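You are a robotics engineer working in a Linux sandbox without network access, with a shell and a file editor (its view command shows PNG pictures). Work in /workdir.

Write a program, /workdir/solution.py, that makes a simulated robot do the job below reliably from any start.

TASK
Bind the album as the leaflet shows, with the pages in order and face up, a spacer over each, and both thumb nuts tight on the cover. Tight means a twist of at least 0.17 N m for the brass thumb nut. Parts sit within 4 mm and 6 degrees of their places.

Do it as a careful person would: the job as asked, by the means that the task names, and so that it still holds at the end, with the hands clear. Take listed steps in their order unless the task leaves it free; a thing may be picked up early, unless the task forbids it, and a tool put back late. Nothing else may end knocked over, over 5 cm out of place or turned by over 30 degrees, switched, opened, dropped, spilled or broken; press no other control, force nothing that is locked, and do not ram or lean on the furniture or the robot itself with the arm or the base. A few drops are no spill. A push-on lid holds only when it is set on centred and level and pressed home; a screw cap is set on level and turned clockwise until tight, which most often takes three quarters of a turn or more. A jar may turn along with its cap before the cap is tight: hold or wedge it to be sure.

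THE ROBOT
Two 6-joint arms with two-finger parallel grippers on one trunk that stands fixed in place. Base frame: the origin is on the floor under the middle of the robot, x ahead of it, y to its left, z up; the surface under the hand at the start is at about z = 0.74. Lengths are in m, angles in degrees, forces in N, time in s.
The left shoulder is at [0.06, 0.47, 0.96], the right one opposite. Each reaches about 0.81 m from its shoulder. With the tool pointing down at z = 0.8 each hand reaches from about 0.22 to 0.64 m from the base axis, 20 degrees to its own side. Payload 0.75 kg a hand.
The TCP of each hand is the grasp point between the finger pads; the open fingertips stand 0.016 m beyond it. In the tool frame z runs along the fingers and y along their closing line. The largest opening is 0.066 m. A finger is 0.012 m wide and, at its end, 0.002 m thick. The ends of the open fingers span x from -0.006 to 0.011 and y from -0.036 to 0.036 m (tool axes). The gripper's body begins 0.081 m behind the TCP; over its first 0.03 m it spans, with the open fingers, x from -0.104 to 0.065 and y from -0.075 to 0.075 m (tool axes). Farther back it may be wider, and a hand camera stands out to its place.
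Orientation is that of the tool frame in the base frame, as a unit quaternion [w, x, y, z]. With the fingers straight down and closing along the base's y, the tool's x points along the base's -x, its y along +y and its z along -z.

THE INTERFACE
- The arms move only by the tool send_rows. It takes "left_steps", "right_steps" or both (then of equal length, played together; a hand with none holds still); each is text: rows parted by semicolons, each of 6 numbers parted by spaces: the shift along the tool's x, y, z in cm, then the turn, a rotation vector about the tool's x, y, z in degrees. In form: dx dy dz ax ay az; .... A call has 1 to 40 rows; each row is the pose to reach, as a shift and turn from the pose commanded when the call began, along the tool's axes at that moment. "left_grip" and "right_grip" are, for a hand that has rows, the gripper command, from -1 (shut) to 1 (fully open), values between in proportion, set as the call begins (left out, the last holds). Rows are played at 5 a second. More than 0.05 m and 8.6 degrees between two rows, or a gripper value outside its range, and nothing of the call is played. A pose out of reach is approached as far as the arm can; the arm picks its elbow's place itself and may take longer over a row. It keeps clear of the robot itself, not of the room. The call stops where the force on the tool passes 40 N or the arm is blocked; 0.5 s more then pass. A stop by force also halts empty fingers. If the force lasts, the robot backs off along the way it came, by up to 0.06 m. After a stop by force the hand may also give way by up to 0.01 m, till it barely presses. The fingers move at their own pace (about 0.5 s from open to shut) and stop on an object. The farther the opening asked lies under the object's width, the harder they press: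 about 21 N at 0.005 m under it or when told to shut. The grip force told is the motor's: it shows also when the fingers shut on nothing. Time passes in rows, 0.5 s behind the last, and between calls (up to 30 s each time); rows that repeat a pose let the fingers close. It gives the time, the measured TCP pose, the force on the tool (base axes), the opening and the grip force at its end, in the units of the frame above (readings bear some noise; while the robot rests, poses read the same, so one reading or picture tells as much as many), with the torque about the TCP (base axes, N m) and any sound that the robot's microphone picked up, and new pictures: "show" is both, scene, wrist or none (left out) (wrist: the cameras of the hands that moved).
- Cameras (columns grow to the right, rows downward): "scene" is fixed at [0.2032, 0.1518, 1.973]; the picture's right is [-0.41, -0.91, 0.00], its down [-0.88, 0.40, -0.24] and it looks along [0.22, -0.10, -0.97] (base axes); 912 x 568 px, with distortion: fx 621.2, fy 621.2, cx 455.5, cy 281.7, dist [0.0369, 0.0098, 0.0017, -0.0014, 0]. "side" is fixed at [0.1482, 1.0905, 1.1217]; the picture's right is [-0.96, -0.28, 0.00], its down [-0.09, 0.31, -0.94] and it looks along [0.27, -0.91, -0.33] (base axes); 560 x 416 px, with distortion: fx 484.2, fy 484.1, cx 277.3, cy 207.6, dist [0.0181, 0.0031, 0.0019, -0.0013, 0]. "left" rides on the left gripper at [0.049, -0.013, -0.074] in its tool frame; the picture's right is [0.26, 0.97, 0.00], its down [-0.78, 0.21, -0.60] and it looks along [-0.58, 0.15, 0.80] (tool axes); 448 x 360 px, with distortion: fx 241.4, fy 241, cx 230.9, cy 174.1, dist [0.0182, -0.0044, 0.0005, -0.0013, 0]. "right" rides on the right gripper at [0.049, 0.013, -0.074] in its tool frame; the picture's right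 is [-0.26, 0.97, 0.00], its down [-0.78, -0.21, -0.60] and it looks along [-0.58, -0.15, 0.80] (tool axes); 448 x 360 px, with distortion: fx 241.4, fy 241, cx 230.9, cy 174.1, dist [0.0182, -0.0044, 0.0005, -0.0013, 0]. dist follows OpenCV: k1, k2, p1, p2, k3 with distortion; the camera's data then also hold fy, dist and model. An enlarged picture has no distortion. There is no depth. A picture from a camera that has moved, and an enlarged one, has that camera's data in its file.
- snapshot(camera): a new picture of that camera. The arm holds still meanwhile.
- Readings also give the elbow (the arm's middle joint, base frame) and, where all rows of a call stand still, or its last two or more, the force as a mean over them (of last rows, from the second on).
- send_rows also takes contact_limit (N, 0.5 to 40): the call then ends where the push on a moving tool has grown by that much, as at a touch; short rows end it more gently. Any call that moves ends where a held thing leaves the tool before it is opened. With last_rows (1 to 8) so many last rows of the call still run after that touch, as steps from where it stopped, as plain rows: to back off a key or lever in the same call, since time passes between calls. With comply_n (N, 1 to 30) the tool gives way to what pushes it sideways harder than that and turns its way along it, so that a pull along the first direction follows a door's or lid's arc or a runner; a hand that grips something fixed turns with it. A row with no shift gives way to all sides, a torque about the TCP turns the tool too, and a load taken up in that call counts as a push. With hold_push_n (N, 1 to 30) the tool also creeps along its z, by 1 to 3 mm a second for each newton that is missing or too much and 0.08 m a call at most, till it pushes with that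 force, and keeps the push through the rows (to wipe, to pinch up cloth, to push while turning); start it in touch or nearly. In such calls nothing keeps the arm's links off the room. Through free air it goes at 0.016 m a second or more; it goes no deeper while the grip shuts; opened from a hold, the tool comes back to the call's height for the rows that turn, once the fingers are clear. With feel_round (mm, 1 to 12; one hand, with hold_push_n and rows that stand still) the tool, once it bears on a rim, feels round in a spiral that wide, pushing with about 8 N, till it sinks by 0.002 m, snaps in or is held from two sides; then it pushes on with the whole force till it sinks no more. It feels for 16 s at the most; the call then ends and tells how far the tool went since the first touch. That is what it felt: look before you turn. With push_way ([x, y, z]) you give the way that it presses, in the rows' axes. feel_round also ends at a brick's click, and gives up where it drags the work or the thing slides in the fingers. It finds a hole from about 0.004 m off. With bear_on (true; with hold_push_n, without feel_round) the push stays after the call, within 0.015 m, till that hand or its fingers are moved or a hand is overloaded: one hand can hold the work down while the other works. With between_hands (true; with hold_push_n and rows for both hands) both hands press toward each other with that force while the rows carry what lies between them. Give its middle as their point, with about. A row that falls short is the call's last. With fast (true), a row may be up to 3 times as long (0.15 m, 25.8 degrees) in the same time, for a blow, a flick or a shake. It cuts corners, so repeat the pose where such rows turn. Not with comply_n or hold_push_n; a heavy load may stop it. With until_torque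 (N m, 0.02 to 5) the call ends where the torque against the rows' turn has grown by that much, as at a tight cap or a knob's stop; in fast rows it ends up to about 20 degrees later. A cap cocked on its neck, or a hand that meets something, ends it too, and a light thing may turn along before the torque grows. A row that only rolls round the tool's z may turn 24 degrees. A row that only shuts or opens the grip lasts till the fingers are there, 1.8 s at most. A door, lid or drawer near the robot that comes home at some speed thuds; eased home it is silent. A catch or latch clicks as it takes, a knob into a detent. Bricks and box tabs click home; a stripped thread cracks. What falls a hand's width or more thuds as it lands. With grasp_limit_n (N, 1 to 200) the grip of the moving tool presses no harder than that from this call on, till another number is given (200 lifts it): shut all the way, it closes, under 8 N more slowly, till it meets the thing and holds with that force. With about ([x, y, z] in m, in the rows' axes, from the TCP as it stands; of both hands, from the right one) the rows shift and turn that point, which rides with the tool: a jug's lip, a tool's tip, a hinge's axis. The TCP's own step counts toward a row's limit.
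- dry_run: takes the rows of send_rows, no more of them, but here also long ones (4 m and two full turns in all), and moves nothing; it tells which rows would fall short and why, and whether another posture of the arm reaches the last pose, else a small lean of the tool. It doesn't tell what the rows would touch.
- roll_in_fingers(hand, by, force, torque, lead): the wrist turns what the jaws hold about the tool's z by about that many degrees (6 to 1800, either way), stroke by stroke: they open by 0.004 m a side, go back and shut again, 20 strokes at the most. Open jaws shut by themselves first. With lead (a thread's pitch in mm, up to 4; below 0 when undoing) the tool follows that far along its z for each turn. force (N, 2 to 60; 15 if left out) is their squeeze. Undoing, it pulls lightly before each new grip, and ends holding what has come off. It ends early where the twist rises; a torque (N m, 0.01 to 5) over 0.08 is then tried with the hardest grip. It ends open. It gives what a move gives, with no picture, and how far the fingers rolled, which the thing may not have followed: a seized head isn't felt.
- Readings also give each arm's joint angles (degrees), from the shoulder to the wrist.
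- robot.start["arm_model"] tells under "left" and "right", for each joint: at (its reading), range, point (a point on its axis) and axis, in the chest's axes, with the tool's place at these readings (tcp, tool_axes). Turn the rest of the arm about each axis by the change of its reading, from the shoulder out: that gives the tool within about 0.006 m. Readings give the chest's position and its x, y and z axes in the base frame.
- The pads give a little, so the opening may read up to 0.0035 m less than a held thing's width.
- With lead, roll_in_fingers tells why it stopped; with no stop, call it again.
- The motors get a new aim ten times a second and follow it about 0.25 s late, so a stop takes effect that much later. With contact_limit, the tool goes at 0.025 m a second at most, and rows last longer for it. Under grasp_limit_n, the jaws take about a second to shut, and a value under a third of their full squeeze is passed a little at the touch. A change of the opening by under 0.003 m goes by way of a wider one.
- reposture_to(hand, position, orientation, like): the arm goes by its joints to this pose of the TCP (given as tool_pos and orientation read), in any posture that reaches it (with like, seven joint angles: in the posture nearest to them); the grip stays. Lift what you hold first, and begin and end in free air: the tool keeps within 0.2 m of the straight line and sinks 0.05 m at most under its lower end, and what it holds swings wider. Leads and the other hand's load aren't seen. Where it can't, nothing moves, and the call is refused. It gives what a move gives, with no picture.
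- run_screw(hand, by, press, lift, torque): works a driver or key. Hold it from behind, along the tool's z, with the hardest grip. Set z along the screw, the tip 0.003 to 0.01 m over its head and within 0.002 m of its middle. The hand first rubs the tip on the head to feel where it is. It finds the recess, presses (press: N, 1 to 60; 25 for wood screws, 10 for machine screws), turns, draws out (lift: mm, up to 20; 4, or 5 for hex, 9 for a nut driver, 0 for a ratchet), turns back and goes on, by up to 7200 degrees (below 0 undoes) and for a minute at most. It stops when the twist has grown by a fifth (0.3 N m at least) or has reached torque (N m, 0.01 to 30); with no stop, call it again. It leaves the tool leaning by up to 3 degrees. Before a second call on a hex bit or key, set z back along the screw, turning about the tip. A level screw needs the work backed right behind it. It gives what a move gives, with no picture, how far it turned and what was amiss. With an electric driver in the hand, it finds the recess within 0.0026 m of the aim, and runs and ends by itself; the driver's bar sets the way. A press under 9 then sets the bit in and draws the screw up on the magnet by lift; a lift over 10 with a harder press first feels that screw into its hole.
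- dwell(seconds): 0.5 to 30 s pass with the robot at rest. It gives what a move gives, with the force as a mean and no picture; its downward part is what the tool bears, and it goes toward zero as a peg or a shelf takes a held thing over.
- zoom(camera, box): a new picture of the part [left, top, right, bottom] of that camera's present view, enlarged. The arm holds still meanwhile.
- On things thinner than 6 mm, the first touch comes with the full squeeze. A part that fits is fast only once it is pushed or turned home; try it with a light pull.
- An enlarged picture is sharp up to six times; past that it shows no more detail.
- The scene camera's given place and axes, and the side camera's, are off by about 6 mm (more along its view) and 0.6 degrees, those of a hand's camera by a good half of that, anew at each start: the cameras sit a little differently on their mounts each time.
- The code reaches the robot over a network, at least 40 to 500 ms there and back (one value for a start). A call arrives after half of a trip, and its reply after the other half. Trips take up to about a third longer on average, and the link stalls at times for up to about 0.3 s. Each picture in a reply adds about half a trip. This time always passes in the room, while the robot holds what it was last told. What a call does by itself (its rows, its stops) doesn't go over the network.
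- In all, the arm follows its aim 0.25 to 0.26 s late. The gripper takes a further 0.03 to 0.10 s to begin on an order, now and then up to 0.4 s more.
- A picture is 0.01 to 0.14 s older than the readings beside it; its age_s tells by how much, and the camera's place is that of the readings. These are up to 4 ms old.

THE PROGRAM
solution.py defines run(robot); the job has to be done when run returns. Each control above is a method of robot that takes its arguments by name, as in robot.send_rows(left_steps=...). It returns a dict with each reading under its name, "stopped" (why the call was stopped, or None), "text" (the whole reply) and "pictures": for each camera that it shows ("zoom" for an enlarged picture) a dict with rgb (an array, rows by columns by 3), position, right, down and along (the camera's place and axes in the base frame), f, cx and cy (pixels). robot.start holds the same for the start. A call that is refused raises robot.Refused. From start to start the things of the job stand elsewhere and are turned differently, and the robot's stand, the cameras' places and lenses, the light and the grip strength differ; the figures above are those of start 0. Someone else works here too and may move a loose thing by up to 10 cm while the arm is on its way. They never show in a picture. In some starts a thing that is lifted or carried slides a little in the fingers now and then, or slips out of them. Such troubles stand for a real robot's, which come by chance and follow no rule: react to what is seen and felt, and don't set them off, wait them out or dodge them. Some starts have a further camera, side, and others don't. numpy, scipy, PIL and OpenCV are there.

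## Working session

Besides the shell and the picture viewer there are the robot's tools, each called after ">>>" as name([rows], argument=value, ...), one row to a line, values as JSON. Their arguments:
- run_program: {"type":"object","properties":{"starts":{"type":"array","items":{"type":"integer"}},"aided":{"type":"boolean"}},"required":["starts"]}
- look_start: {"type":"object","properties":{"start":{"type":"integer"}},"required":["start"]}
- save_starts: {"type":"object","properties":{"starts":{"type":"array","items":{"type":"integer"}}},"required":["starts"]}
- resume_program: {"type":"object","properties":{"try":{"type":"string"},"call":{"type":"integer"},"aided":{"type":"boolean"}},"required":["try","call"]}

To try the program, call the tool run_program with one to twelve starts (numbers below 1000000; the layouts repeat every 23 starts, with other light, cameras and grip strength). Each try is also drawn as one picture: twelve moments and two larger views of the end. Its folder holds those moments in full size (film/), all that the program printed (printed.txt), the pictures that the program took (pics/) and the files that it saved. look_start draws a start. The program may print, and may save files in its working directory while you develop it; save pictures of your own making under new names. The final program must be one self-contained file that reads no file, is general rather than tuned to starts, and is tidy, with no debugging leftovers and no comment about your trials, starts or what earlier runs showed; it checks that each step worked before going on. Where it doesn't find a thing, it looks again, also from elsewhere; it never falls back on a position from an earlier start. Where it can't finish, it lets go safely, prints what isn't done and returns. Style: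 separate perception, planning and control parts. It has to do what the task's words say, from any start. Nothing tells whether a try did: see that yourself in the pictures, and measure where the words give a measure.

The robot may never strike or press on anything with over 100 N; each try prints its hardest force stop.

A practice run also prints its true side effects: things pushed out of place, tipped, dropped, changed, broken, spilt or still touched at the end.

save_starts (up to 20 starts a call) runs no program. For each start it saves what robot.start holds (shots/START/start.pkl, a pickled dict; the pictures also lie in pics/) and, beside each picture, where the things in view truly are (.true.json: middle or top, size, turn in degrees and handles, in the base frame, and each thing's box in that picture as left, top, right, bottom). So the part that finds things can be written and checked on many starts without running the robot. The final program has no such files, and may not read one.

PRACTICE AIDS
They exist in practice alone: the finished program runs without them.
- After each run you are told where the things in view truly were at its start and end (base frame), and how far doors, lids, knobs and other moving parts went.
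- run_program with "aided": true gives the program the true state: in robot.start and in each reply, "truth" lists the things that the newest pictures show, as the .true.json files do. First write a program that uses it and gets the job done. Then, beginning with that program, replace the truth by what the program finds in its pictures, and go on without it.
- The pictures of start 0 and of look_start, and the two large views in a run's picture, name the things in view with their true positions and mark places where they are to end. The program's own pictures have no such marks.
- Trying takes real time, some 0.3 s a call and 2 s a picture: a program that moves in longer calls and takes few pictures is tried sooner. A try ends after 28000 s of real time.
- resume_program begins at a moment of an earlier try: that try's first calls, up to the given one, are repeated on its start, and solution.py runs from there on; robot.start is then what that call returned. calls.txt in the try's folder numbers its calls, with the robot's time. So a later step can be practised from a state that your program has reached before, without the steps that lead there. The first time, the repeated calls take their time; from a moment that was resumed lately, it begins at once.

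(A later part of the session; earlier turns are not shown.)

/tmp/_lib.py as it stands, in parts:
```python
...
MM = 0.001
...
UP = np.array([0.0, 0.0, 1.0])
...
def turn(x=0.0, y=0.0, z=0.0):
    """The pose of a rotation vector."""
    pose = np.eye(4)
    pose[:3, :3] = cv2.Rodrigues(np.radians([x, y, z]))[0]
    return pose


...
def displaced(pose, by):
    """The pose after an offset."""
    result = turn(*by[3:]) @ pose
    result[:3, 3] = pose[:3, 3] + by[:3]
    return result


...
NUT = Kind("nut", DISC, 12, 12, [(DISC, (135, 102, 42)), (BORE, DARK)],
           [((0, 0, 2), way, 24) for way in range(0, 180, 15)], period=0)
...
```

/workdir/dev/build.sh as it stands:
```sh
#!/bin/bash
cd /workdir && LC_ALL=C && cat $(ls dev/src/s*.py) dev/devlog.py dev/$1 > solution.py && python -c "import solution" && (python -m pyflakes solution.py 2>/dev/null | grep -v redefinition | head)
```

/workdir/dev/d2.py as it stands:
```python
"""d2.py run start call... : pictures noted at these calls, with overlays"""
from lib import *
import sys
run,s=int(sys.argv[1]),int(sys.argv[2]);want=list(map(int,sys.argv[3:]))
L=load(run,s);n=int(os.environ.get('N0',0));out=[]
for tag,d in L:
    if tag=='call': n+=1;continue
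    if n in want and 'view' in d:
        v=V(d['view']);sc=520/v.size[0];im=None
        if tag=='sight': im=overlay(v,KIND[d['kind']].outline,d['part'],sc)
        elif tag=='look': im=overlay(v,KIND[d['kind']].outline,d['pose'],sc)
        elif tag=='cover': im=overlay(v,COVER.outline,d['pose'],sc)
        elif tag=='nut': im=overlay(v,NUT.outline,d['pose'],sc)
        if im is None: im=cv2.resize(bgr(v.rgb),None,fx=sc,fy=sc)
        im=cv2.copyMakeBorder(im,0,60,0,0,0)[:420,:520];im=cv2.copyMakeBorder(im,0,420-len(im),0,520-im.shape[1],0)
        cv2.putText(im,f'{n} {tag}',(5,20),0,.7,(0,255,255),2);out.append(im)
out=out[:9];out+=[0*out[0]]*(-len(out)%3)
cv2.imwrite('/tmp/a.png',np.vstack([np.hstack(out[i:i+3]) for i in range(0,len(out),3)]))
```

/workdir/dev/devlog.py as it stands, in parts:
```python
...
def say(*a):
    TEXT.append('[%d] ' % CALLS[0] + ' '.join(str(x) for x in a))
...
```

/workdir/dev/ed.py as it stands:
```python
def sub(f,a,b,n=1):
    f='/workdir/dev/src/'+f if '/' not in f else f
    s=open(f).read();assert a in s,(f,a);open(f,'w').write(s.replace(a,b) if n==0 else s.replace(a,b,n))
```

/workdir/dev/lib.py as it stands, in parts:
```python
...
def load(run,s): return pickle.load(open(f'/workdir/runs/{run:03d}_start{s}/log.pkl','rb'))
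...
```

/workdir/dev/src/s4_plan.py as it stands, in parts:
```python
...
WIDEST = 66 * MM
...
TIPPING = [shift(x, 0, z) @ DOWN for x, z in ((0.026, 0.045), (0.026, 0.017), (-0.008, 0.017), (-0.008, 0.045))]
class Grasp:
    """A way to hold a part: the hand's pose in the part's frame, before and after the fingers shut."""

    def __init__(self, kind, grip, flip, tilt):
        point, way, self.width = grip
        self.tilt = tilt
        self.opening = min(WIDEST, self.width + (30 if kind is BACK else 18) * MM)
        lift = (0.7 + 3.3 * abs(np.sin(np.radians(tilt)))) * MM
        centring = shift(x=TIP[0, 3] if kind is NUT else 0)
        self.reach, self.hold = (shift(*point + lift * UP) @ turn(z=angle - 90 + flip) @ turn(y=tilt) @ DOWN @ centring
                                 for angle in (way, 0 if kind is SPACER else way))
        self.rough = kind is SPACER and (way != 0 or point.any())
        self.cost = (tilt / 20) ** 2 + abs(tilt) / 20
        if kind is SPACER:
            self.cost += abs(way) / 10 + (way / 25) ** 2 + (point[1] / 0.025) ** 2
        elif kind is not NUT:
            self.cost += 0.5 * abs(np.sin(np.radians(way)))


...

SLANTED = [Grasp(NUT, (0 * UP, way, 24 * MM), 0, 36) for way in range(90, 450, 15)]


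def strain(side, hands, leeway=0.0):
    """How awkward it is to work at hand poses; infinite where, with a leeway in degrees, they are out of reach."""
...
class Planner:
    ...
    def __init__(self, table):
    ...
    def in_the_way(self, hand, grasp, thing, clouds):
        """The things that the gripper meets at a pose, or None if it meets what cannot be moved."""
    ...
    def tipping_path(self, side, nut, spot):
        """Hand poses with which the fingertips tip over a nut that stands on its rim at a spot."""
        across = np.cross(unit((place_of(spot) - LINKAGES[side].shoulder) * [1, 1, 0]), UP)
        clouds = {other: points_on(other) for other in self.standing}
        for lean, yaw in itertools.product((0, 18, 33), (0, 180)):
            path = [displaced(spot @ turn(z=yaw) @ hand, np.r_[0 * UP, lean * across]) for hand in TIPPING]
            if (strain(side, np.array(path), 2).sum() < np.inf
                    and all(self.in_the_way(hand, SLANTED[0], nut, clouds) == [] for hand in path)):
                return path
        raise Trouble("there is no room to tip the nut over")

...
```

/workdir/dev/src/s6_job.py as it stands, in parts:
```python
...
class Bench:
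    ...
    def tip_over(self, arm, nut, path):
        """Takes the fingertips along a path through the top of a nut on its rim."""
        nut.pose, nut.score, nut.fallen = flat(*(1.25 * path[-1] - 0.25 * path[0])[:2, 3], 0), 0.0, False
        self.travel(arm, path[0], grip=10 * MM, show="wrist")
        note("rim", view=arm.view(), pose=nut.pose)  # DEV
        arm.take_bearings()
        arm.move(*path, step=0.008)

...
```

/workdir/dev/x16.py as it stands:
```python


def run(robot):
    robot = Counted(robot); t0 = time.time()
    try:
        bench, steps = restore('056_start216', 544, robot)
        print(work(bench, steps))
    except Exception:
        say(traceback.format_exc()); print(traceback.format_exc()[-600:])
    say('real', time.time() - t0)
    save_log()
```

```bash
cd /workdir/dev; python - <<'E'
from ed import sub
sub('s4_plan.py','''    def __init__(self, kind, grip, flip, tilt):''','''    def __init__(self, kind, grip, flip, tilt, opening=None):''')
sub('s4_plan.py','''        self.opening = min(WIDEST,''','''        self.opening = opening or min(WIDEST,''')
sub('s4_plan.py','''for way in range(90, 450, 15)]
''','''for way in range(90, 450, 15)]
POKE = Grasp(NUT, NUT.grips[0], 0, 0, opening=10 * MM)
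''')
sub('s4_plan.py','''        for lean, yaw in itertools.product((0, 18, 33), (0, 180)):
            path = [displaced(spot @ turn(z=yaw) @ hand, np.r_[0 * UP, lean * across]) for hand in TIPPING]
            if (strain(side, np.array(path), 2).sum() < np.inf
                    and all(self.in_the_way(hand, SLANTED[0], nut, clouds) == [] for hand in path)):''','''        for lean, roll, yaw in itertools.product((0, 18, 33), (0, 45, -45, 90, -90), (0, 180)):
            path = [displaced(spot @ turn(z=yaw) @ hand @ turn(z=roll), np.r_[0 * UP, lean * across])
                    for hand in TIPPING]
            if (strain(side, np.array(path), 2).sum() < np.inf
                    and all(self.in_the_way(hand, POKE, nut, clouds) == [] for hand in path)):
                say("tipping", lean, roll, yaw)  # DEV''')
sub('s6_job.py','path[0], grip=10 * MM,','path[0], grip=POKE.opening,')
E
./build.sh x16.py
```

```text
(no output)
```

>>> resume_program(try="056_start216", call=544, aided=true)

```text
start 216: the program ran to its end; ended at 1672 s after 155 calls; force stops 0; side effects: none; picture: runs/058_start216/film.png
truly, at the start (base frame, m): album back middle [0.535, 0.029, 0.777], turned 7.0 degrees; orange album page middle [0.399, 0.228, 0.745], turned -89.0 degrees; album spacer middle [0.683, -0.123, 0.744], turned 139.0 degrees; green album page middle [0.406, -0.178, 0.745], turned -179.0 degrees; album spacer middle [0.631, -0.476, 0.744], turned 133.0 degrees; purple album page middle [0.602, 0.459, 0.745], turned -134.0 degrees; album spacer middle [0.685, -0.205, 0.744], turned -92.0 degrees; yellow album page middle [0.417, 0.422, 0.745], turned -102.0 degrees; album spacer middle [0.604, -0.273, 0.744], turned -111.0 degrees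; pink album page middle [0.609, 0.244, 0.745], turned -115.0 degrees; album spacer middle [0.743, -0.384, 0.744], turned -110.0 degrees; album cover middle [0.403, -0.358, 0.747], turned -91.0 degrees; brass thumb nut middle [0.359, -0.049, 0.746], turned 4.0 degrees; brass thumb nut middle [0.38, 0.018, 0.746], turned 130.0 degrees
truly, at the end (base frame, m): album back middle [0.411, -0.272, 0.777], turned -90.0 degrees; orange album page middle [0.412, -0.278, 0.75], turned -90.0 degrees; album spacer middle [0.41, -0.21, 0.795], turned -90.0 degrees; green album page middle [0.411, -0.279, 0.761], turned -90.0 degrees; album spacer middle [0.411, -0.21, 0.751], turned 90.0 degrees; purple album page middle [0.41, -0.278, 0.772], turned -90.0 degrees; album spacer middle [0.411, -0.21, 0.773], turned 90.0 degrees; yellow album page middle [0.411, -0.279, 0.783], turned -90.0 degrees; album spacer middle [0.411, -0.21, 0.762], turned 90.0 degrees; pink album page middle [0.41, -0.278, 0.794], turned -90.0 degrees; album spacer middle [0.411, -0.21, 0.784], turned 90.0 degrees; album cover middle [0.41, -0.272, 0.807], turned -90.0 degrees; brass thumb nut middle [0.379, -0.21, 0.811], turned -68.0 degrees; brass thumb nut middle [0.443, -0.21, 0.811], turned 97.0 degrees
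While fastening nut 2: the nut is not where it was
While fastening nut 2: the nut stood on its rim
[]
```

```bash
cd /workdir; head -40 runs/058_start216/say.txt | cut -c1-170; cat dev/src/s7_bind.py; cd dev; python d2.py 56 221 255 257 259 261 263 265 267 269 271 273 278; grep -E "^\[(2[4-7][0-9])\]" ../runs/056_start221/say.txt | cut -c1-200
```

```text
[544] CHECKPOINT fastening nut 2
[544] move nut right tilt 0  [ 0.553 -0.336] -> None
[545] on rim 0.07 lying 0.07
[545] look right nut grid True quality 0.42 moved [-43.3  83.6   0.   -0.   -0.   -0. ] err [-0.3 -0.2  1.4  0.1]
[545] TROUBLE fastening nut 2 the nut is not where it was 
[549] map album 0.79 [ 1.3 -0.9  0.8  0.   0.  -0.5]
[549] map 1 of 1 [('nut', np.float64(0.53))]
[549] move nut right tilt 0  [ 0.478 -0.398] -> None
[550] on rim 0.87 lying 0.61
[550] tipping 0 0 0
[552] TROUBLE fastening nut 2 the nut stood on its rim 
[557] map album 0.79 [ 1.2 -0.9  0.8  0.   0.  -0.5]
[557] map 1 of 1 []
[557] move nut right tilt 0  [ 0.467 -0.404] -> None
[558] on rim 0.72 lying 0.95
[558] look right nut grid True quality 1.66 moved [ 1.2 -1.1 -0.1 -0.   0.   0.1] err [ 0.1  0.2  1.6 -0.1]
[559] on rim 0.82 lying 0.92
[559] look right nut grid True quality 1.55 moved [ 0.4 -0.  -0.2  0.  -0.   0.1] err [ 0.2  0.2  1.3 -0.1]
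[559] collar 2.66
[560] on rim 0.76 lying 0.94
[560] look right nut grid True quality 1.59 moved [-0.5 -0.  -0.1 -0.  -0.  -0. ] err [3.6 0.  1.6 0. ]
[561] on rim 0.71 lying 0.93
[561] look right nut grid True quality 1.59 moved [-0.3 -0.  -0.3  0.  -0.   0.1] err [ 3.8 -0.1  1.5  0. ]
[563] grasp off [-1.3  1.4  0.2  0.1  0.4  0.1]
[564] closed 0.0226 33.4 off [-0.9  0.2 -0.  -0.1  0.3  0. ]
[566] placed 0.0226 [-1.   1.4 -1.4  0.1  0.   0.1]
[570] move nut right tilt 0  [ 0.51  -0.474] -> None
[571] on rim 0.74 lying 0.95
[571] look right nut grid True quality 1.70 moved [ 5.6  3.5 -0.   0.  -0.  -0.2] err [-0.1  0.7  1.4  0. ]
[572] on rim 0.81 lying 0.95
[572] look right nut grid True quality 1.64 moved [-0.2  0.4 -0.  -0.   0.   0. ] err [ 0.   0.6  1.5 -0.1]
[572] collar 0.22
[574] grasp off [ 0.6 -0.5  0.6  0.  -0.2  0. ]
[575] closed 0.0212 33.2 off [ 0.4 -0.4  0.2  0.  -0.2  0. ]
[576] cover share 0.69 [ 1.7  0.7  1.1 -0.1 -0.2 -0.3]
[578] held nut share 1.00 [ 0.5  0.2 -0.5  0.   0.   0. ]
[578] cover share 0.69 [ 0.2 -0.3  0.2 -0.1 -0.3 -0.1]
[578] post share 0.94 [ 0.69  0.19 -0.  ]
[578] nut rel [ -1.34   0.62 118.41   0.19   0.27  -0.05]
[580] held nut share 1.00 [ 0. -0. -0.  0.  0. -0.]


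# =============================================================================
# Control: binding
# =============================================================================

class Watch:
    """The watcher at its post, which tells where a part is on or over the posts."""

    def __init__(self, bench):
        self.bench, self.arm = bench, bench.arms[WATCHER]
        self.watched = self.album = self.between = self.wide = self.fix = self.post = None

    def take_post(self):
        """Brings the camera to the posts, unless it is there, and finds them."""
        if self.watched is not self.bench.album:
            self.watched, self.between, self.post = self.bench.album, None, None
            self.album = shift(*self.bench.drift(WATCHER) - self.bench.drift(WORKER)) @ self.watched.pose
        for _ in range(3):
            hand = watch_pose(self.album)[0]
            miss = offset(hand, self.arm.pose)
            if self.post is self.arm.command and length(miss[:3]) < 0.015 and length(miss[3:]) < 3:
                break
            self.bench.travel(self.arm, hand, grip=WIDEST, show="wrist")
            self.wide = self.arm.take_bearings()
            self.post = self.arm.command
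            self.fix = self.wide.pose @ inverse(View(self.arm.reply["pictures"][WATCHER]).pose)
            before = self.album  # DEV
            self.find_album(self.wide, 20 * MM)
            say("post", self.wide.levelled, mmdeg(self.arm.error)[2:], mmdeg(offset(before, self.album)))  # DEV
            note("post", view=self.wide, album=self.album, count=self.bench.count)  # DEV

    def find_album(self, view, reach):
        """Measures the album and passes its pose on to the worker."""
        pose, share = track_album(view, self.album, self.bench.count, reach)
        self.share = share  # DEV
        if share < 0.45:
            note("lost", view=view, album=self.album, count=self.bench.count)  # DEV
            self.post = None
            raise Trouble("the album is not where it was")
        self.album = pose
        if self.between is None:
            self.between = self.bench.album.pose[:2, 3] - pose[:2, 3]
        self.bench.album.pose = flat(*pose[:2, 3] + self.between, yaw_of(pose))

    def shift_album(self, by):
        """Corrects where the worker takes the album to be."""
        self.between += by
        self.bench.album.pose = shift(*by) @ self.bench.album.pose

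    def close_up(self):
        corners = self.wide.project(carry(self.album, [[-0.016, 0, 0], [0.14, 0, POST_TOP + 0.01]]))
        middle, half = corners.mean(0), (np.ptp(corners[:, 1]) / 2 + 5) * np.array([1.245, 1])
        box = [int(value) for value in np.r_[middle - half, middle + half].clip(0, np.tile(self.wide.size, 2))]
        view = View(self.bench.robot.zoom(camera=WATCHER, box=box)["pictures"]["zoom"])
        self.wide.pose = view.pose = self.fix @ view.pose
        view.levelled = self.wide.levelled
        return view

    def locate(self, kind, guess, reach, held=False, touched=False):
        """The pose of a part in the album's frame, and the share of its outline that fits."""
        view = self.close_up()
        before = self.album  # DEV
        pose, share = sight_part(view, kind, self.album @ guess, reach, held, touched)
        view.blocks.append(block(kind, pose, 1))
        note("sight", view=view, kind=kind.name, part=pose, before=before, guess=guess, count=self.bench.count, reading=self.bench.arms[WORKER].reading, held=held, blocks=view.blocks)  # DEV
        self.find_album(view, 3 * MM)
        say("sight", kind.name, "share %.2f %.2f" % (share, self.share), "rel", np.round(offset(np.eye(4), inverse(self.album) @ pose) * [1e3, 1e3, 1e3, 1, 1, 1], 1), "surprise", mmdeg(offset(guess, inverse(self.album) @ pose)), "album", mmdeg(offset(before, self.album))[[0, 1, 2, 5]])  # DEV
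        return inverse(self.album) @ pose, share


class Binder:
    """Threads pages, spacers and the cover on the posts."""

    HOVER, PLUNGE, PAST_THREAD = 2.5 * MM, 8 * MM, 61 * MM
    HOLES = np.array([[0, y * MM, 0] for y in POSTS])

    def __init__(self, bench):
        self.bench, self.arm = bench, bench.arms[WORKER]
        self.watch = Watch(bench)
        self.hold = self.offered = None
        self.touched = False

    @property
    def album(self):
        return self.bench.album.pose

    @property
    def top(self):
        return level_of(self.bench.count)

    @property
    def held(self):
        """The held part's pose in the album's frame."""
        return inverse(self.album) @ self.arm.pose @ inverse(self.hold)

    def hand_for(self, pose):
        return self.album @ pose @ self.hold

    def assume(self, pose):
        self.hold = inverse(self.album @ pose) @ self.arm.pose

    def measure(self, kind, reach):
        """Has the watcher tell where the held part is."""
        pose, share = self.watch.locate(kind, self.held, reach, True, self.touched)
        if share < 0.5:
            raise Trouble(f"the {kind.name} is not in the hand as it should be")
        self.assume(pose)
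        return pose

    def offer(self, kind):
        """Brings a part over the posts and into the watcher's sight."""
        self.hold = self.bench.fetch(kind)
        self.offered, self.touched = self.bench.move.thing, False
        options = {"show": "wrist"} if kind is SPACER else {}
        self.bench.carry_to(self.hand_for(shift(z=POST_TOP + 0.014)), **options)
        if options:
            self.arm.take_bearings()
        self.watch.take_post()
        expected = self.held
        pose = self.measure(kind, 10 * MM)
        self.watch.shift_album(-0.7 * offset(self.album @ expected, self.album @ pose)[:2])
        self.assume(pose)

    def hover(self):
        self.arm.settle(self.hand_for(shift(z=POST_TOP + 6 * MM)), 0.8)

    def snag(self, kind, height):
        """Where the higher hole lies from its post, unless both holes are down on their posts to about a height."""
        miss = carry(self.measure(kind, 4 * MM), self.HOLES) - self.HOLES
        if miss[:, 2].max() > height + 3.4 * MM or length(miss[:, :2]).max() > 3 * MM:
            return miss[miss[:, 2].argmax(), :2]
        return None

    def enter(self, kind, aside):
        """Lines the holes up over the posts and sinks the part; tells whether both holes have followed."""
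        start = shift(*aside, POST_TOP + self.HOVER)
        end = raised(start, -self.PLUNGE)
        self.arm.line_up(self.hand_for(start), carry(self.album @ start, self.HOLES), 0.42 * MM)
        self.touched = True
        self.arm.sink(self.hand_for(start), self.hand_for(end), 0.002)
        return self.snag(kind, end[2, 3]) is None

    def pass_step(self, kind):
        """Sinks the part past the step under the threads, easing it sideways off that; tells whether it has passed."""
        self.arm.sink(self.arm.pose, self.hand_for(shift(z=self.PAST_THREAD)), 0.002)
        for sweep in (1.5, 3.5, 5, 6.5, 8):
            snag = self.snag(kind, self.PAST_THREAD)
            if snag is None:
                return True
            say("SWEEP", np.round(snag * 1e3, 1))  # DEV
            self.arm.move(self.hand_for(shift(*-sweep * MM * unit(snag), self.PAST_THREAD)), step=0.002)
        return self.snag(kind, self.PAST_THREAD) is None

    def thread(self, kind):
        """Gets both holes onto the posts, or leaves the part clear of them."""
        try:
            for aside in ((0, 0), (0, 0), (-0.8, 0), (0.8, 0), (0, 0.7), (0, -0.7), (-1.5, 0), (1.5, 0)):
                self.hover()
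                self.measure(kind, 3 * MM)
                if self.enter(kind, np.array(aside) * MM) and self.pass_step(kind):
                    return
            raise Trouble(f"the {kind.name} does not go on the posts")
        except Trouble:
            self.hover()
            raise

    def lower(self, kind):
        """Slides the threaded part down, lets go of it there and rises."""
        with contextlib.suppress(Trouble):
            if self.top < self.PAST_THREAD - 0.015:
                self.arm.sink(self.arm.pose, self.hand_for(shift(z=self.top + 2 * MM)), 0.008)
                self.measure(kind, 4 * MM)
            self.arm.sink(self.arm.pose, self.hand_for(shift(z=self.top - 0.5 * MM)))
        self.bench.let_go()
        self.arm.move(raised(self.arm.pose, TABLE + OVER_POSTS - self.arm.pose[2, 3]))

    def is_seated(self, kind):
        """Whether the part lies on the stack with the posts through its holes."""
        seat = shift(z=self.top)
        for _ in range(2):
            with contextlib.suppress(Trouble):
                self.watch.take_post()
                pose, share = self.watch.locate(kind, seat, 3 * MM)
                if share > 0.6 and length(carry(pose, self.HOLES) - carry(seat, self.HOLES)).max() < 3.2 * MM:
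                    return True
        return False

    def add(self, kind):
        """Puts the next part on the stack, unless an earlier attempt has left it there."""
        if not (self.offered and self.is_seated(kind)):
            self.offered = None
            self.offer(kind)
            self.thread(kind)
            self.lower(kind)
            if not self.is_seated(kind):
                self.offered.pose, self.bench.lost = self.album @ shift(z=self.top), (self.offered, WORKER)
                raise Trouble(f"the {kind.name} does not lie on the stack")
        self.bench.use_up(self.offered)
        self.bench.count, self.offered = self.bench.count + 1, None
        self.bench.album.top = self.top
[240]   settle [[0.7, 0.17, 0.59], [0.7, 0.49, 0.61]]
[241]   settle [[0.45, 0.19, 0.39], [0.44, -0.26, 0.29]]
[243] sight purple page share 0.55 0.83 rel [-0.  -1.5 72.1 -0.7  0.2  0.5] surprise [ 1.  -2.7  2.3 -0.6 -0.1  0.6] album [ 0.2  0.2 -0.1  0. ]
[245] sight purple page share 0.54 0.84 rel [-1.9  1.3 79.9 -0.8 -0.3  0.6] surprise [-1.7  1.1  0.5 -0.9 -0.1  0.5] album [ 0.   0.1  0.1 -0. ]
[246]   settle [[-0.87, -0.28, 0.48], [-0.86, -0.22, 0.36]]
[247]   settle [[0.68, 0.03, -0.73], [0.68, -0.04, -1.06]]
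[248]   settle [[-1.23, -0.49, -1.52], [-1.23, -0.6, -1.64]]
[249]   settle [[0.45, 0.37, 1.04], [0.45, 0.29, 1.16]]
[250]   settle [[0.09, 0.64, -0.28], [0.08, 0.55, -0.07]]
[251]   settle [[0.57, 0.45, 0.55], [0.57, 0.64, 0.64]]
[252]   settle [[-0.41, 0.52, -0.3], [-0.41, 0.44, -0.65]]
[253]   settle [[-0.71, -1.48, -1.1], [-0.71, -1.56, -1.45]]
[254]   settle [[0.82, -0.49, 0.2], [0.82, -0.46, 0.56]]
[255]   settle [[-0.38, 0.21, 0.36], [-0.38, 0.52, 0.58]]
[257] sight purple page share 0.59 0.87 rel [-2.7  2.4 83.5 -0.9  6.  -1.5] surprise [-1.6  3.  13.3 -1.2  5.8 -2. ] album [ 0.3  0.2  0.  -0.1]
[259] sight purple page share 0.60 0.85 rel [-2.1  2.2 84.2  0.2  1.   0.3] surprise [-2.3  0.4  2.  -0.2  0.7  0.6] album [ 0.1  0.1  0.1 -0. ]
[260]   settle [[-0.6, -0.69, -2.03], [-0.6, -0.76, -2.45]]
[261]   settle [[-0.97, 0.58, -1.52], [-0.97, 0.9, -1.55]]
[262]   settle [[-0.61, -0.37, -1.3], [-0.61, -0.16, -1.54]]
[263]   settle [[0.51, -0.01, 0.03], [0.5, -0.56, -0.44]]
[264]   settle [[-1.9, 0.32, -0.7], [-1.9, 0.54, -0.58]]
[265]   settle [[-0.53, -0.88, -1.32], [-0.53, -0.93, -1.45]]
[266]   settle [[0.26, 0.57, 0.53], [0.26, 0.68, 0.94]]
[267]   settle [[0.67, -0.13, -0.0], [0.67, -0.03, 0.14]]
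[268]   settle [[-0.94, -0.03, -1.05], [-0.94, 0.08, -1.02]]
[269]   settle [[-0.07, -0.38, 1.51], [-0.07, -0.4, 1.45]]
[271] sight purple page share 0.65 0.85 rel [-0.1 -1.9 73.2 -0.3  3.7 -0.8] surprise [ 1.2 -1.8  4.9 -0.2  3.3 -0.7] album [ 0.4  0.7 -0.2  0.2]
[273] sight purple page share 0.55 0.82 rel [11.9  3.1 87.1 -0.1  9.7 -3. ] surprise [12.6  4.1  8.9 -0.1  9.8 -2.8] album [ 0.   0.   0.  -0.1]
[274]   settle [[2.04, -1.9, 0.53], [2.04, -1.88, 0.33]]
[275]   settle [[0.7, -0.26, -0.45], [0.7, -0.0, -0.9]]
[276]   settle [[-0.1, -0.3, 0.92], [-0.09, -0.08, 0.91]]
[278] sight purple page share 0.55 0.78 rel [ 6.1 -4.3 70.3  0.   0.8 -0.5] surprise [ 4.3 -3.9  1.4  0.1  0.4 -0.5] album [ 1.1  3.2 -0.   0.8]
[279] TROUBLE threading the purple page the purple page does not go on the posts 
```

View /workdir/runs/058_start216/film.png

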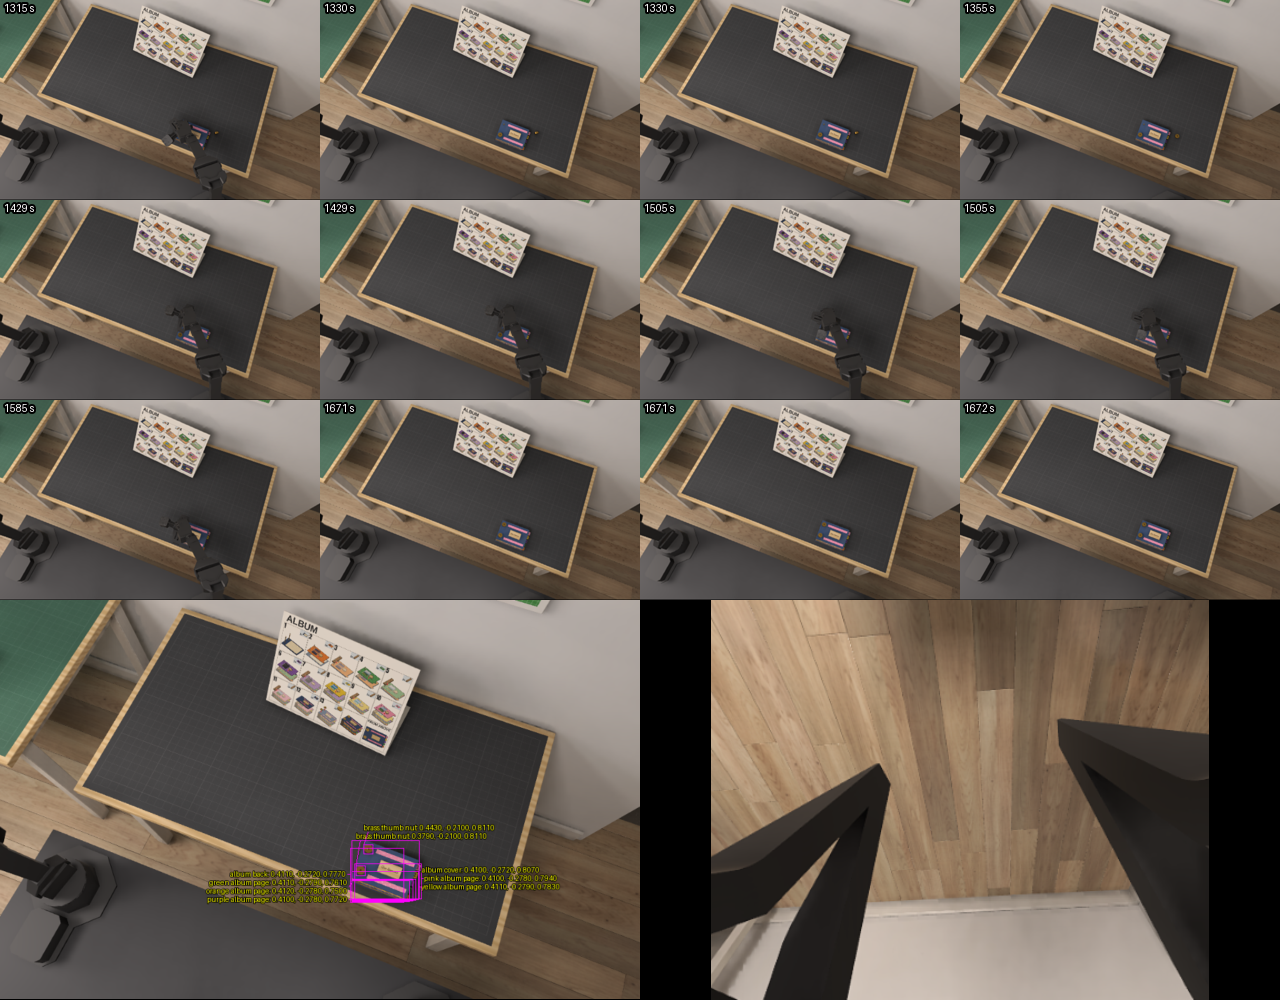

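View /tmp/a.png

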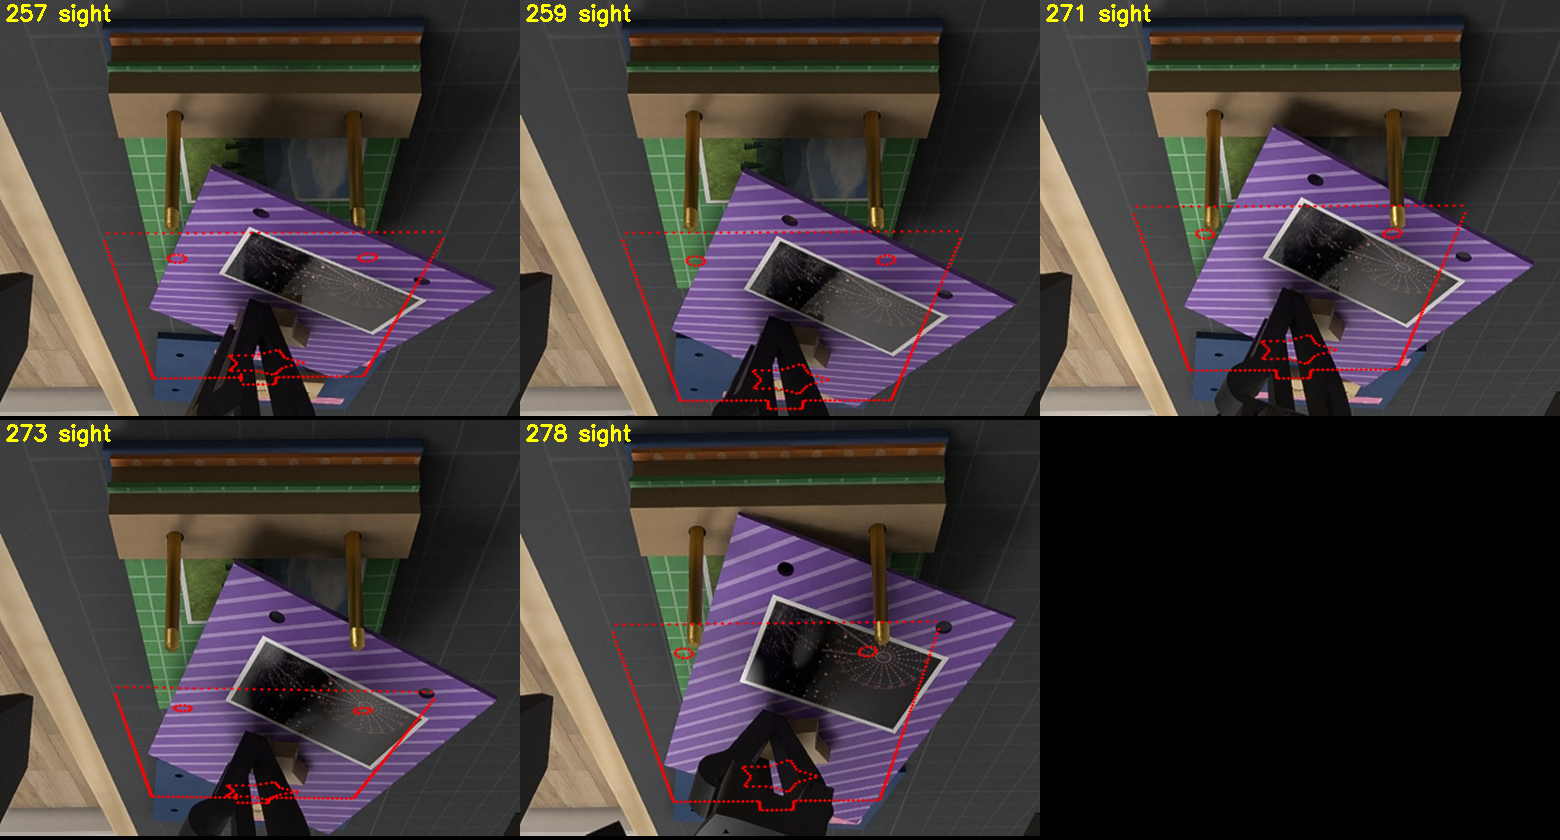

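```bash
cd /workdir; grep -E "^\[(1[6-9][0-9]|2[0-3][0-9])\]" runs/056_start221/say.txt | grep -v settle | cut -c1-190; grep -E "^\[(29[0-9]|30[0-9])\]" runs/056_start221/say.txt | grep -v settle| cut -c1-190; cd dev; cat > j6.py <<'E'
import glob,re,collections,numpy as np
D=collections.defaultdict(list)
for f in sorted(glob.glob('/workdir/runs/04[3-9]*/say.txt')+glob.glob('/workdir/runs/05*/say.txt')):
    for l in open(f):
        m=re.match(r'\[(\d+)\] sight (.*) share ([\d.]+) ([\d.]+) rel \[(.*?)\]',l)
        if m: D[m[2]].append((float(m[3]),f.split('/')[3],int(m[1]),float(m[5].split()[2])))
for k,v in D.items():
    a=np.array([x[0] for x in v]);print(k,len(a),np.percentile(a,[0,1,5,50]).round(2))
    print('   ',[(x[1],x[2],x[0]) for x in v if x[0]<0.72 and not (x[1]=='056_start221' and k.startswith('purple'))][:40])
E
python j6.py
```

```text
[163] map album 0.63 [ 0.3 -2.1  0.   0.   0.  -0.3]
[163] map 9 of 9 []
[163] move purple page left tilt -18  [0.679 0.403] -> (array([ 0.399, -0.11 ]), 75)
[164] look left purple page grid True quality 1.80 moved [ 0.6 -8.   0.   0.1 -0.1  0.2] err [-2.   1.6  2.2 -4.1]
[165] look left purple page grid True quality 1.74 moved [-0.1  0.   0.1  0.1 -0.   0.1] err [-3.2  1.9  2.3 -3.8]
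[167] grasp off [ 2.4 -0.5  2.3 -0.2 -0.3 -0.2]
[168] closed 0.0331 32.0 off [ 3.1 -0.1  2.4 -0.2 -0.4 -0.2]
[170] placed 0.0331 [-0.2 -2.4  3.6 -0.4 -0.  -0.4]
[172] move purple page right tilt 0  [ 0.416 -0.053] -> None
[176] look right purple page grid True quality 1.58 moved [-0.5  9.9  0.2  0.1  0.  -0.6] err [0.9 1.8 3.3 0.4]
[177] look right purple page grid True quality 1.56 moved [-0.4 -0.4 -0.  -0.   0.   0. ] err [0.9 1.7 3.4 0.4]
[179] grasp off [ 1.7 -1.1  0.2 -0.1  0.1  0.2]
[180] closed 0.0331 32.1 off [ 1.8 -0.6  0.2  0.   0.1  0.2]
[183] post True [-2.7  1.  -1.8 -4.4] [ 0.2  0.7 -0.6  0.3 -0.2 -0. ]
[184] sight purple page share 0.95 0.86 rel [-1.5 -3.1 82.4 -0.3 -0.4  0.2] surprise [-1.5 -1.6 -3.4 -0.3 -0.3  0. ] album [0.4 0.3 0.7 0.1]
[186] sight purple page share 0.97 0.89 rel [-1.4  1.7 80.9  0.2  0.3 -0.3] surprise [-0.9  1.2  1.8  0.4 -0.   0. ] album [-0.1  0.1  0.2  0. ]
[195] sight purple page share 0.55 0.84 rel [-2.  -0.5 72.7 -1.1 -0.3  0.5] surprise [-1.  -0.5  2.  -1.6 -0.2  0.3] album [ 0.1 -0.2 -0.   0. ]
[197] sight purple page share 0.55 0.84 rel [-0.3  1.8 78.8 -1.  -0.3 -0.3] surprise [ 0.1  1.7 -0.1 -1.  -0.1 -0.2] album [ 0.  -0.  -0.1 -0.1]
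[209] sight purple page share 0.56 0.83 rel [-2.1 -0.4 73.4 -0.4  0.5  0.3] surprise [-1.5 -1.2  2.5 -0.5  0.4  0.4] album [ 0.4  0.4 -0.1  0. ]
[211] sight purple page share 0.54 0.85 rel [-1.2  0.8 79.5 -0.5 -0.3  0.4] surprise [-0.5  1.   0.4 -0.5 -0.4  0.4] album [-0.  0. -0. -0.]
[220] sight purple page share 0.59 0.85 rel [-0.1 -0.8 73.5  0.1  1.   0.1] surprise [ 1.3 -0.8  2.7 -0.3  0.8 -0.2] album [ 0.3  0.2 -0.1 -0. ]
[222] sight purple page share 0.57 0.86 rel [-0.4  1.6 78.9 -1.  -0.3 -0.3] surprise [ 0.1  1.7 -0.2 -1.1 -0.3 -0.4] album [ 0. -0.  0. -0.]
[231] sight purple page share 0.58 0.87 rel [ 1.2 -1.1 71.6 -1.6  0.   0.5] surprise [ 0.7 -1.5  1.5 -1.9 -0.   0.4] album [ 0.3  0.4  0.1 -0. ]
[233] sight purple page share 0.58 0.85 rel [-0.6  1.5 79.8 -0.6 -0.1  0.5] surprise [-1.   2.6 -0.3 -0.7 -0.3  0.3] album [ 0.1  0.   0.  -0. ]
[290] map album 0.64 [-0.3  2.2  0.   0.   0.   0.6]
[290] map 9 of 9 []
[292] post True [-2.8  1.1 -1.7 -4.4] [ 0.7  4.  -0.5  0.  -0.   0.8]
[293] sight purple page share 0.64 0.89 rel [ 4.7  0.1 26.3 -0.5 -2.1 -0.7] surprise [ 4.7  0.1 -0.7 -0.5 -2.1 -0.7] album [0.2 0.3 0.7 0.1]
[294] sight purple page share 0.67 0.87 rel [-7.4  2.4 27.9 -0.2  3.1 -0.4] surprise [-7.4  2.4  0.9 -0.2  3.1 -0.4] album [-0.1 -0.5 -0.5 -0.1]
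[294] move purple page right tilt 0  [ 0.399 -0.036] -> None
[298] look right purple page grid True quality 1.58 moved [-0.1 -1.2  0.4  0.1 -0.   0. ] err [1.3 1.6 3.2 0.6]
[299] look right purple page grid True quality 1.53 moved [-0.2  0.  -0.2 -0.1  0.   0. ] err [0.9 1.5 3.2 0.3]
[301] grasp off [ 0.4  1.   1.8  0.1 -0.2  0.2]
[302] closed 0.0331 31.8 off [ 0.4  0.7  0.6  0.1 -0.2  0.1]
[305] post True [-2.8  1.1 -1.8 -4.3] [-0.   0.2 -0.2  0.3 -0.  -0.2]
[306] sight purple page share 0.75 0.85 rel [-4.3 -0.9 80.9  2.5  0.3 -0.4] surprise [-4.2  2.2 -6.9  2.4  0.2 -0.9] album [0.2 0.3 0.8 0.2]
[308] sight purple page share 0.96 0.87 rel [ 1.8 -1.7 77.8  0.9 -1.9  1. ] surprise [ 2.5 -1.3 -0.6  0.9 -1.8  1. ] album [-0.1 -0.   0.1  0. ]
orange page 599 [0.76 0.84 0.89 0.95]
    []
spacer 2832 [0.48 0.84 0.91 0.97]
    [('043_start41', 272, 0.58), ('043_start41', 273, 0.6), ('043_start46', 510, 0.48), ('043_start46', 511, 0.5), ('043_start57', 484, 0.53)]
green page 583 [0.56 0.84 0.91 0.96]
    [('053_start157', 154, 0.56), ('053_start157', 155, 0.62)]
purple page 601 [0.41 0.55 0.86 0.96]
    [('043_start46', 229, 0.6), ('043_start46', 230, 0.58), ('044_start57', 219, 0.67), ('048_start134', 221, 0.41), ('048_start134', 236, 0.64), ('048_start134', 237, 0.62)]
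yellow page 607 [0.56 0.87 0.91 0.96]
    [('051_start174', 315, 0.56), ('051_start174', 317, 0.59)]
pink page 499 [0.82 0.88 0.91 0.95]
    []
cover 447 [0.41 0.68 0.75 0.87]
    [('047_start114', 395, 0.7), ('047_start118', 360, 0.71), ('048_start124', 486, 0.7), ('048_start124', 488, 0.68), ('048_start128', 521, 0.68), ('052_start136', 442, 0.41), ('052_start136', 443, 0.41), ('053_start161', 387, 0.41), ('053_start161', 388, 0.44), ('056_start203', 417, 0.71)]
```

```bash
cd /workdir/dev; cat > j7.py <<'E'
import glob,re,collections,numpy as np,pickle
D=collections.defaultdict(list)
for f in sorted(glob.glob('/workdir/runs/04[3-9]*/say.txt')+glob.glob('/workdir/runs/05*/say.txt')):
    try: L=pickle.load(open(f.replace('say.txt','log.pkl'),'rb'))
    except Exception as e: continue
    S=[];op=None
    for t,d in L:
        if t=='call' and d['reply'].get('right_opening') is not None: op=d['reply']['right_opening']
        if t=='sight': S.append((d['held'],op))
    ms=[m for m in (re.match(r'\[(\d+)\] sight (.*) share ([\d.]+) ([\d.]+) rel \[(.*?)\]',l) for l in open(f)) if m]
    if len(ms)!=len(S): print('mismatch',f,len(ms),len(S));continue
    for m,(h,op) in zip(ms,S):
        D[('page' if 'page' in m[2] else m[2],h)].append((float(m[3]),f.split('/')[3],int(m[1]),[float(x) for x in m[5].split()],op,m[2]))
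for k,v in sorted(D.items()):
    a=np.array([x[0] for x in v]);print(k,len(a),np.percentile(a,[0,1,5,50]).round(2))
    for x in sorted(v):
        if x[0]<(0.72 if k[0]=='cover' else 0.8) and not (x[1]=='056_start221' and k[1] and x[2]>200 and x[2]<280): print('    ',x)
E
python j7.py
```

```text
mismatch /workdir/runs/043_start57/say.txt 73 74
mismatch /workdir/runs/052_start142/say.txt 77 79
('cover', False) 89 [0.41 0.41 0.78 0.9 ]
     (0.41, '052_start136', 442, [-10.5, 4.1, 62.7, 0.5, 3.7, 0.7], 0.0659, 'cover')
     (0.41, '052_start136', 443, [3.8, 3.3, 53.3, 1.4, -4.7, 1.6], 0.0659, 'cover')
     (0.41, '053_start161', 387, [-0.1, 4.2, 54.8, 0.9, 0.2, 0.8], 0.066, 'cover')
     (0.44, '053_start161', 388, [-0.2, 0.0, 63.5, 0.7, -0.4, 0.4], 0.066, 'cover')
('cover', True) 353 [0.68 0.71 0.75 0.86]
     (0.68, '048_start124', 488, [1.4, -1.2, 78.0, -0.2, 0.0, 0.1], 0.0332, 'cover')
     (0.68, '048_start128', 521, [0.1, -0.7, 65.9, -0.1, 1.4, -0.1], 0.033, 'cover')
     (0.7, '047_start114', 395, [-1.5, -0.3, 61.1, -0.1, 0.2, -0.2], 0.0332, 'cover')
     (0.7, '048_start124', 486, [2.1, -0.3, 73.8, -0.3, 3.6, 0.4], 0.0332, 'cover')
     (0.71, '047_start118', 360, [-0.0, -0.1, 62.8, 0.1, 1.3, -0.1], 0.0332, 'cover')
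     (0.71, '056_start203', 417, [-0.7, 0.6, 61.3, 0.2, -0.3, 0.7], 0.0332, 'cover')
('page', False) 444 [0.56 0.63 0.84 0.95]
     (0.56, '053_start157', 154, [5.3, 0.8, 14.2, -0.2, 0.5, -0.1], 0.066, 'green page')
     (0.58, '043_start46', 230, [6.4, 6.2, 39.7, -1.5, 9.6, -2.0], 0.0658, 'purple page')
     (0.6, '043_start46', 229, [6.7, 6.1, 39.5, -1.5, 9.6, -2.2], 0.0658, 'purple page')
     (0.62, '048_start134', 237, [13.2, 0.2, 17.2, -0.5, 0.8, -0.1], 0.0659, 'purple page')
     (0.62, '053_start157', 155, [-3.6, 0.8, 14.1, -0.0, -0.1, 0.2], 0.066, 'green page')
     (0.64, '048_start134', 236, [17.2, 4.0, 30.5, -1.9, 9.6, -2.3], 0.0659, 'purple page')
     (0.64, '056_start221', 293, [4.7, 0.1, 26.3, -0.5, -2.1, -0.7], 0.0661, 'purple page')
     (0.67, '056_start221', 294, [-7.4, 2.4, 27.9, -0.2, 3.1, -0.4], 0.0661, 'purple page')
     (0.76, '056_start221', 59, [-7.0, -0.3, 9.8, 0.0, 0.8, -0.0], 0.0661, 'orange page')
     (0.77, '051_start153', 183, [3.2, 2.8, 15.4, -0.3, -0.5, -0.1], 0.066, 'green page')
     (0.77, '056_start221', 58, [-7.1, -0.3, 10.0, -0.0, 0.9, -0.1], 0.0661, 'orange page')
     (0.78, '051_start153', 182, [3.2, 2.8, 15.4, -0.3, -0.5, -0.3], 0.066, 'green page')
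('page', True) 2384 [0.41 0.83 0.91 0.96]
     (0.41, '048_start134', 221, [-23.0, -12.7, 65.9, -0.6, 0.5, -0.3], 0.0269, 'purple page')
     (0.55, '056_start221', 195, [-2.0, -0.5, 72.7, -1.1, -0.3, 0.5], 0.0286, 'purple page')
     (0.55, '056_start221', 197, [-0.3, 1.8, 78.8, -1.0, -0.3, -0.3], 0.0286, 'purple page')
     (0.56, '051_start174', 315, [17.9, -2.5, 75.3, -7.2, -2.1, 2.8], 0.03, 'yellow page')
     (0.59, '051_start174', 317, [6.4, -5.2, 81.9, 0.1, -0.0, 2.6], 0.03, 'yellow page')
     (0.67, '044_start57', 219, [-1.6, -2.4, 81.5, 1.3, -0.5, 0.7], 0.0332, 'purple page')
     (0.75, '056_start221', 306, [-4.3, -0.9, 80.9, 2.5, 0.3, -0.4], 0.0331, 'purple page')
     (0.76, '052_start146', 303, [0.6, -0.7, 69.6, -4.0, -7.0, 0.4], 0.0301, 'yellow page')
     (0.77, '048_start134', 205, [-1.8, 0.1, 81.5, -4.9, -0.7, 0.7], 0.033, 'purple page')
('spacer', False) 429 [0.48 0.77 0.9  0.96]
     (0.48, '043_start46', 510, [3.0, 0.1, 42.7, 0.1, 6.1, -0.0], 0.0658, 'spacer')
     (0.5, '043_start46', 511, [7.8, 0.2, 42.4, -0.1, 0.0, -0.2], 0.0658, 'spacer')
     (0.58, '043_start41', 272, [3.1, 0.1, 21.0, -0.1, 3.2, 0.0], 0.066, 'spacer')
     (0.6, '043_start41', 273, [3.8, 0.2, 21.1, -0.0, 10.1, 0.1], 0.066, 'spacer')
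     (0.76, '053_start162', 220, [-0.6, 0.3, 18.0, -0.0, -0.3, -0.1], 0.0398, 'spacer')
     (0.78, '043_start54', 194, [0.4, -0.1, 18.0, 0.1, -0.1, 0.1], 0.0398, 'spacer')
     (0.78, '047_start119', 149, [0.1, -0.0, 18.6, 0.0, -0.2, 0.3], 0.0396, 'spacer')
('spacer', True) 2319 [0.72 0.86 0.91 0.97]
     (0.72, '043_start48', 175, [0.4, 0.2, 65.1, 0.0, -0.0, -0.2], 0.021, 'spacer')
     (0.73, '043_start48', 161, [1.3, 0.1, 63.9, -4.8, 0.4, 2.6], 0.021, 'spacer')
     (0.73, '043_start48', 177, [0.1, -0.1, 78.5, -0.4, -0.1, 0.4], 0.0209, 'spacer')
     (0.73, '043_start48', 189, [-0.0, 1.1, 64.9, 0.3, 0.0, -1.0], 0.0209, 'spacer')
     (0.74, '043_start48', 191, [1.5, 0.9, 76.9, -0.0, -0.5, -0.2], 0.0209, 'spacer')
     (0.74, '043_start48', 196, [-3.3, -0.4, 72.8, 0.1, 0.6, -0.5], 0.0209, 'spacer')
     (0.75, '043_start48', 187, [0.6, 0.1, 65.9, 0.0, -0.2, -0.8], 0.0209, 'spacer')
     (0.76, '043_start48', 173, [1.1, -0.1, 66.6, 0.1, -0.3, -1.3], 0.0209, 'spacer')
     (0.77, '043_start48', 220, [1.3, 0.2, 64.5, -4.9, 0.3, 3.5], 0.021, 'spacer')
     (0.78, '043_start48', 198, [-1.1, 0.9, 79.8, 0.1, 0.5, 0.0], 0.0209, 'spacer')
     (0.78, '043_start48', 204, [-2.0, -0.7, 77.9, -0.1, 0.0, 0.1], 0.0209, 'spacer')
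     (0.79, '043_start48', 159, [-0.7, 0.7, 69.0, 0.3, 0.1, 0.2], 0.021, 'spacer')
```

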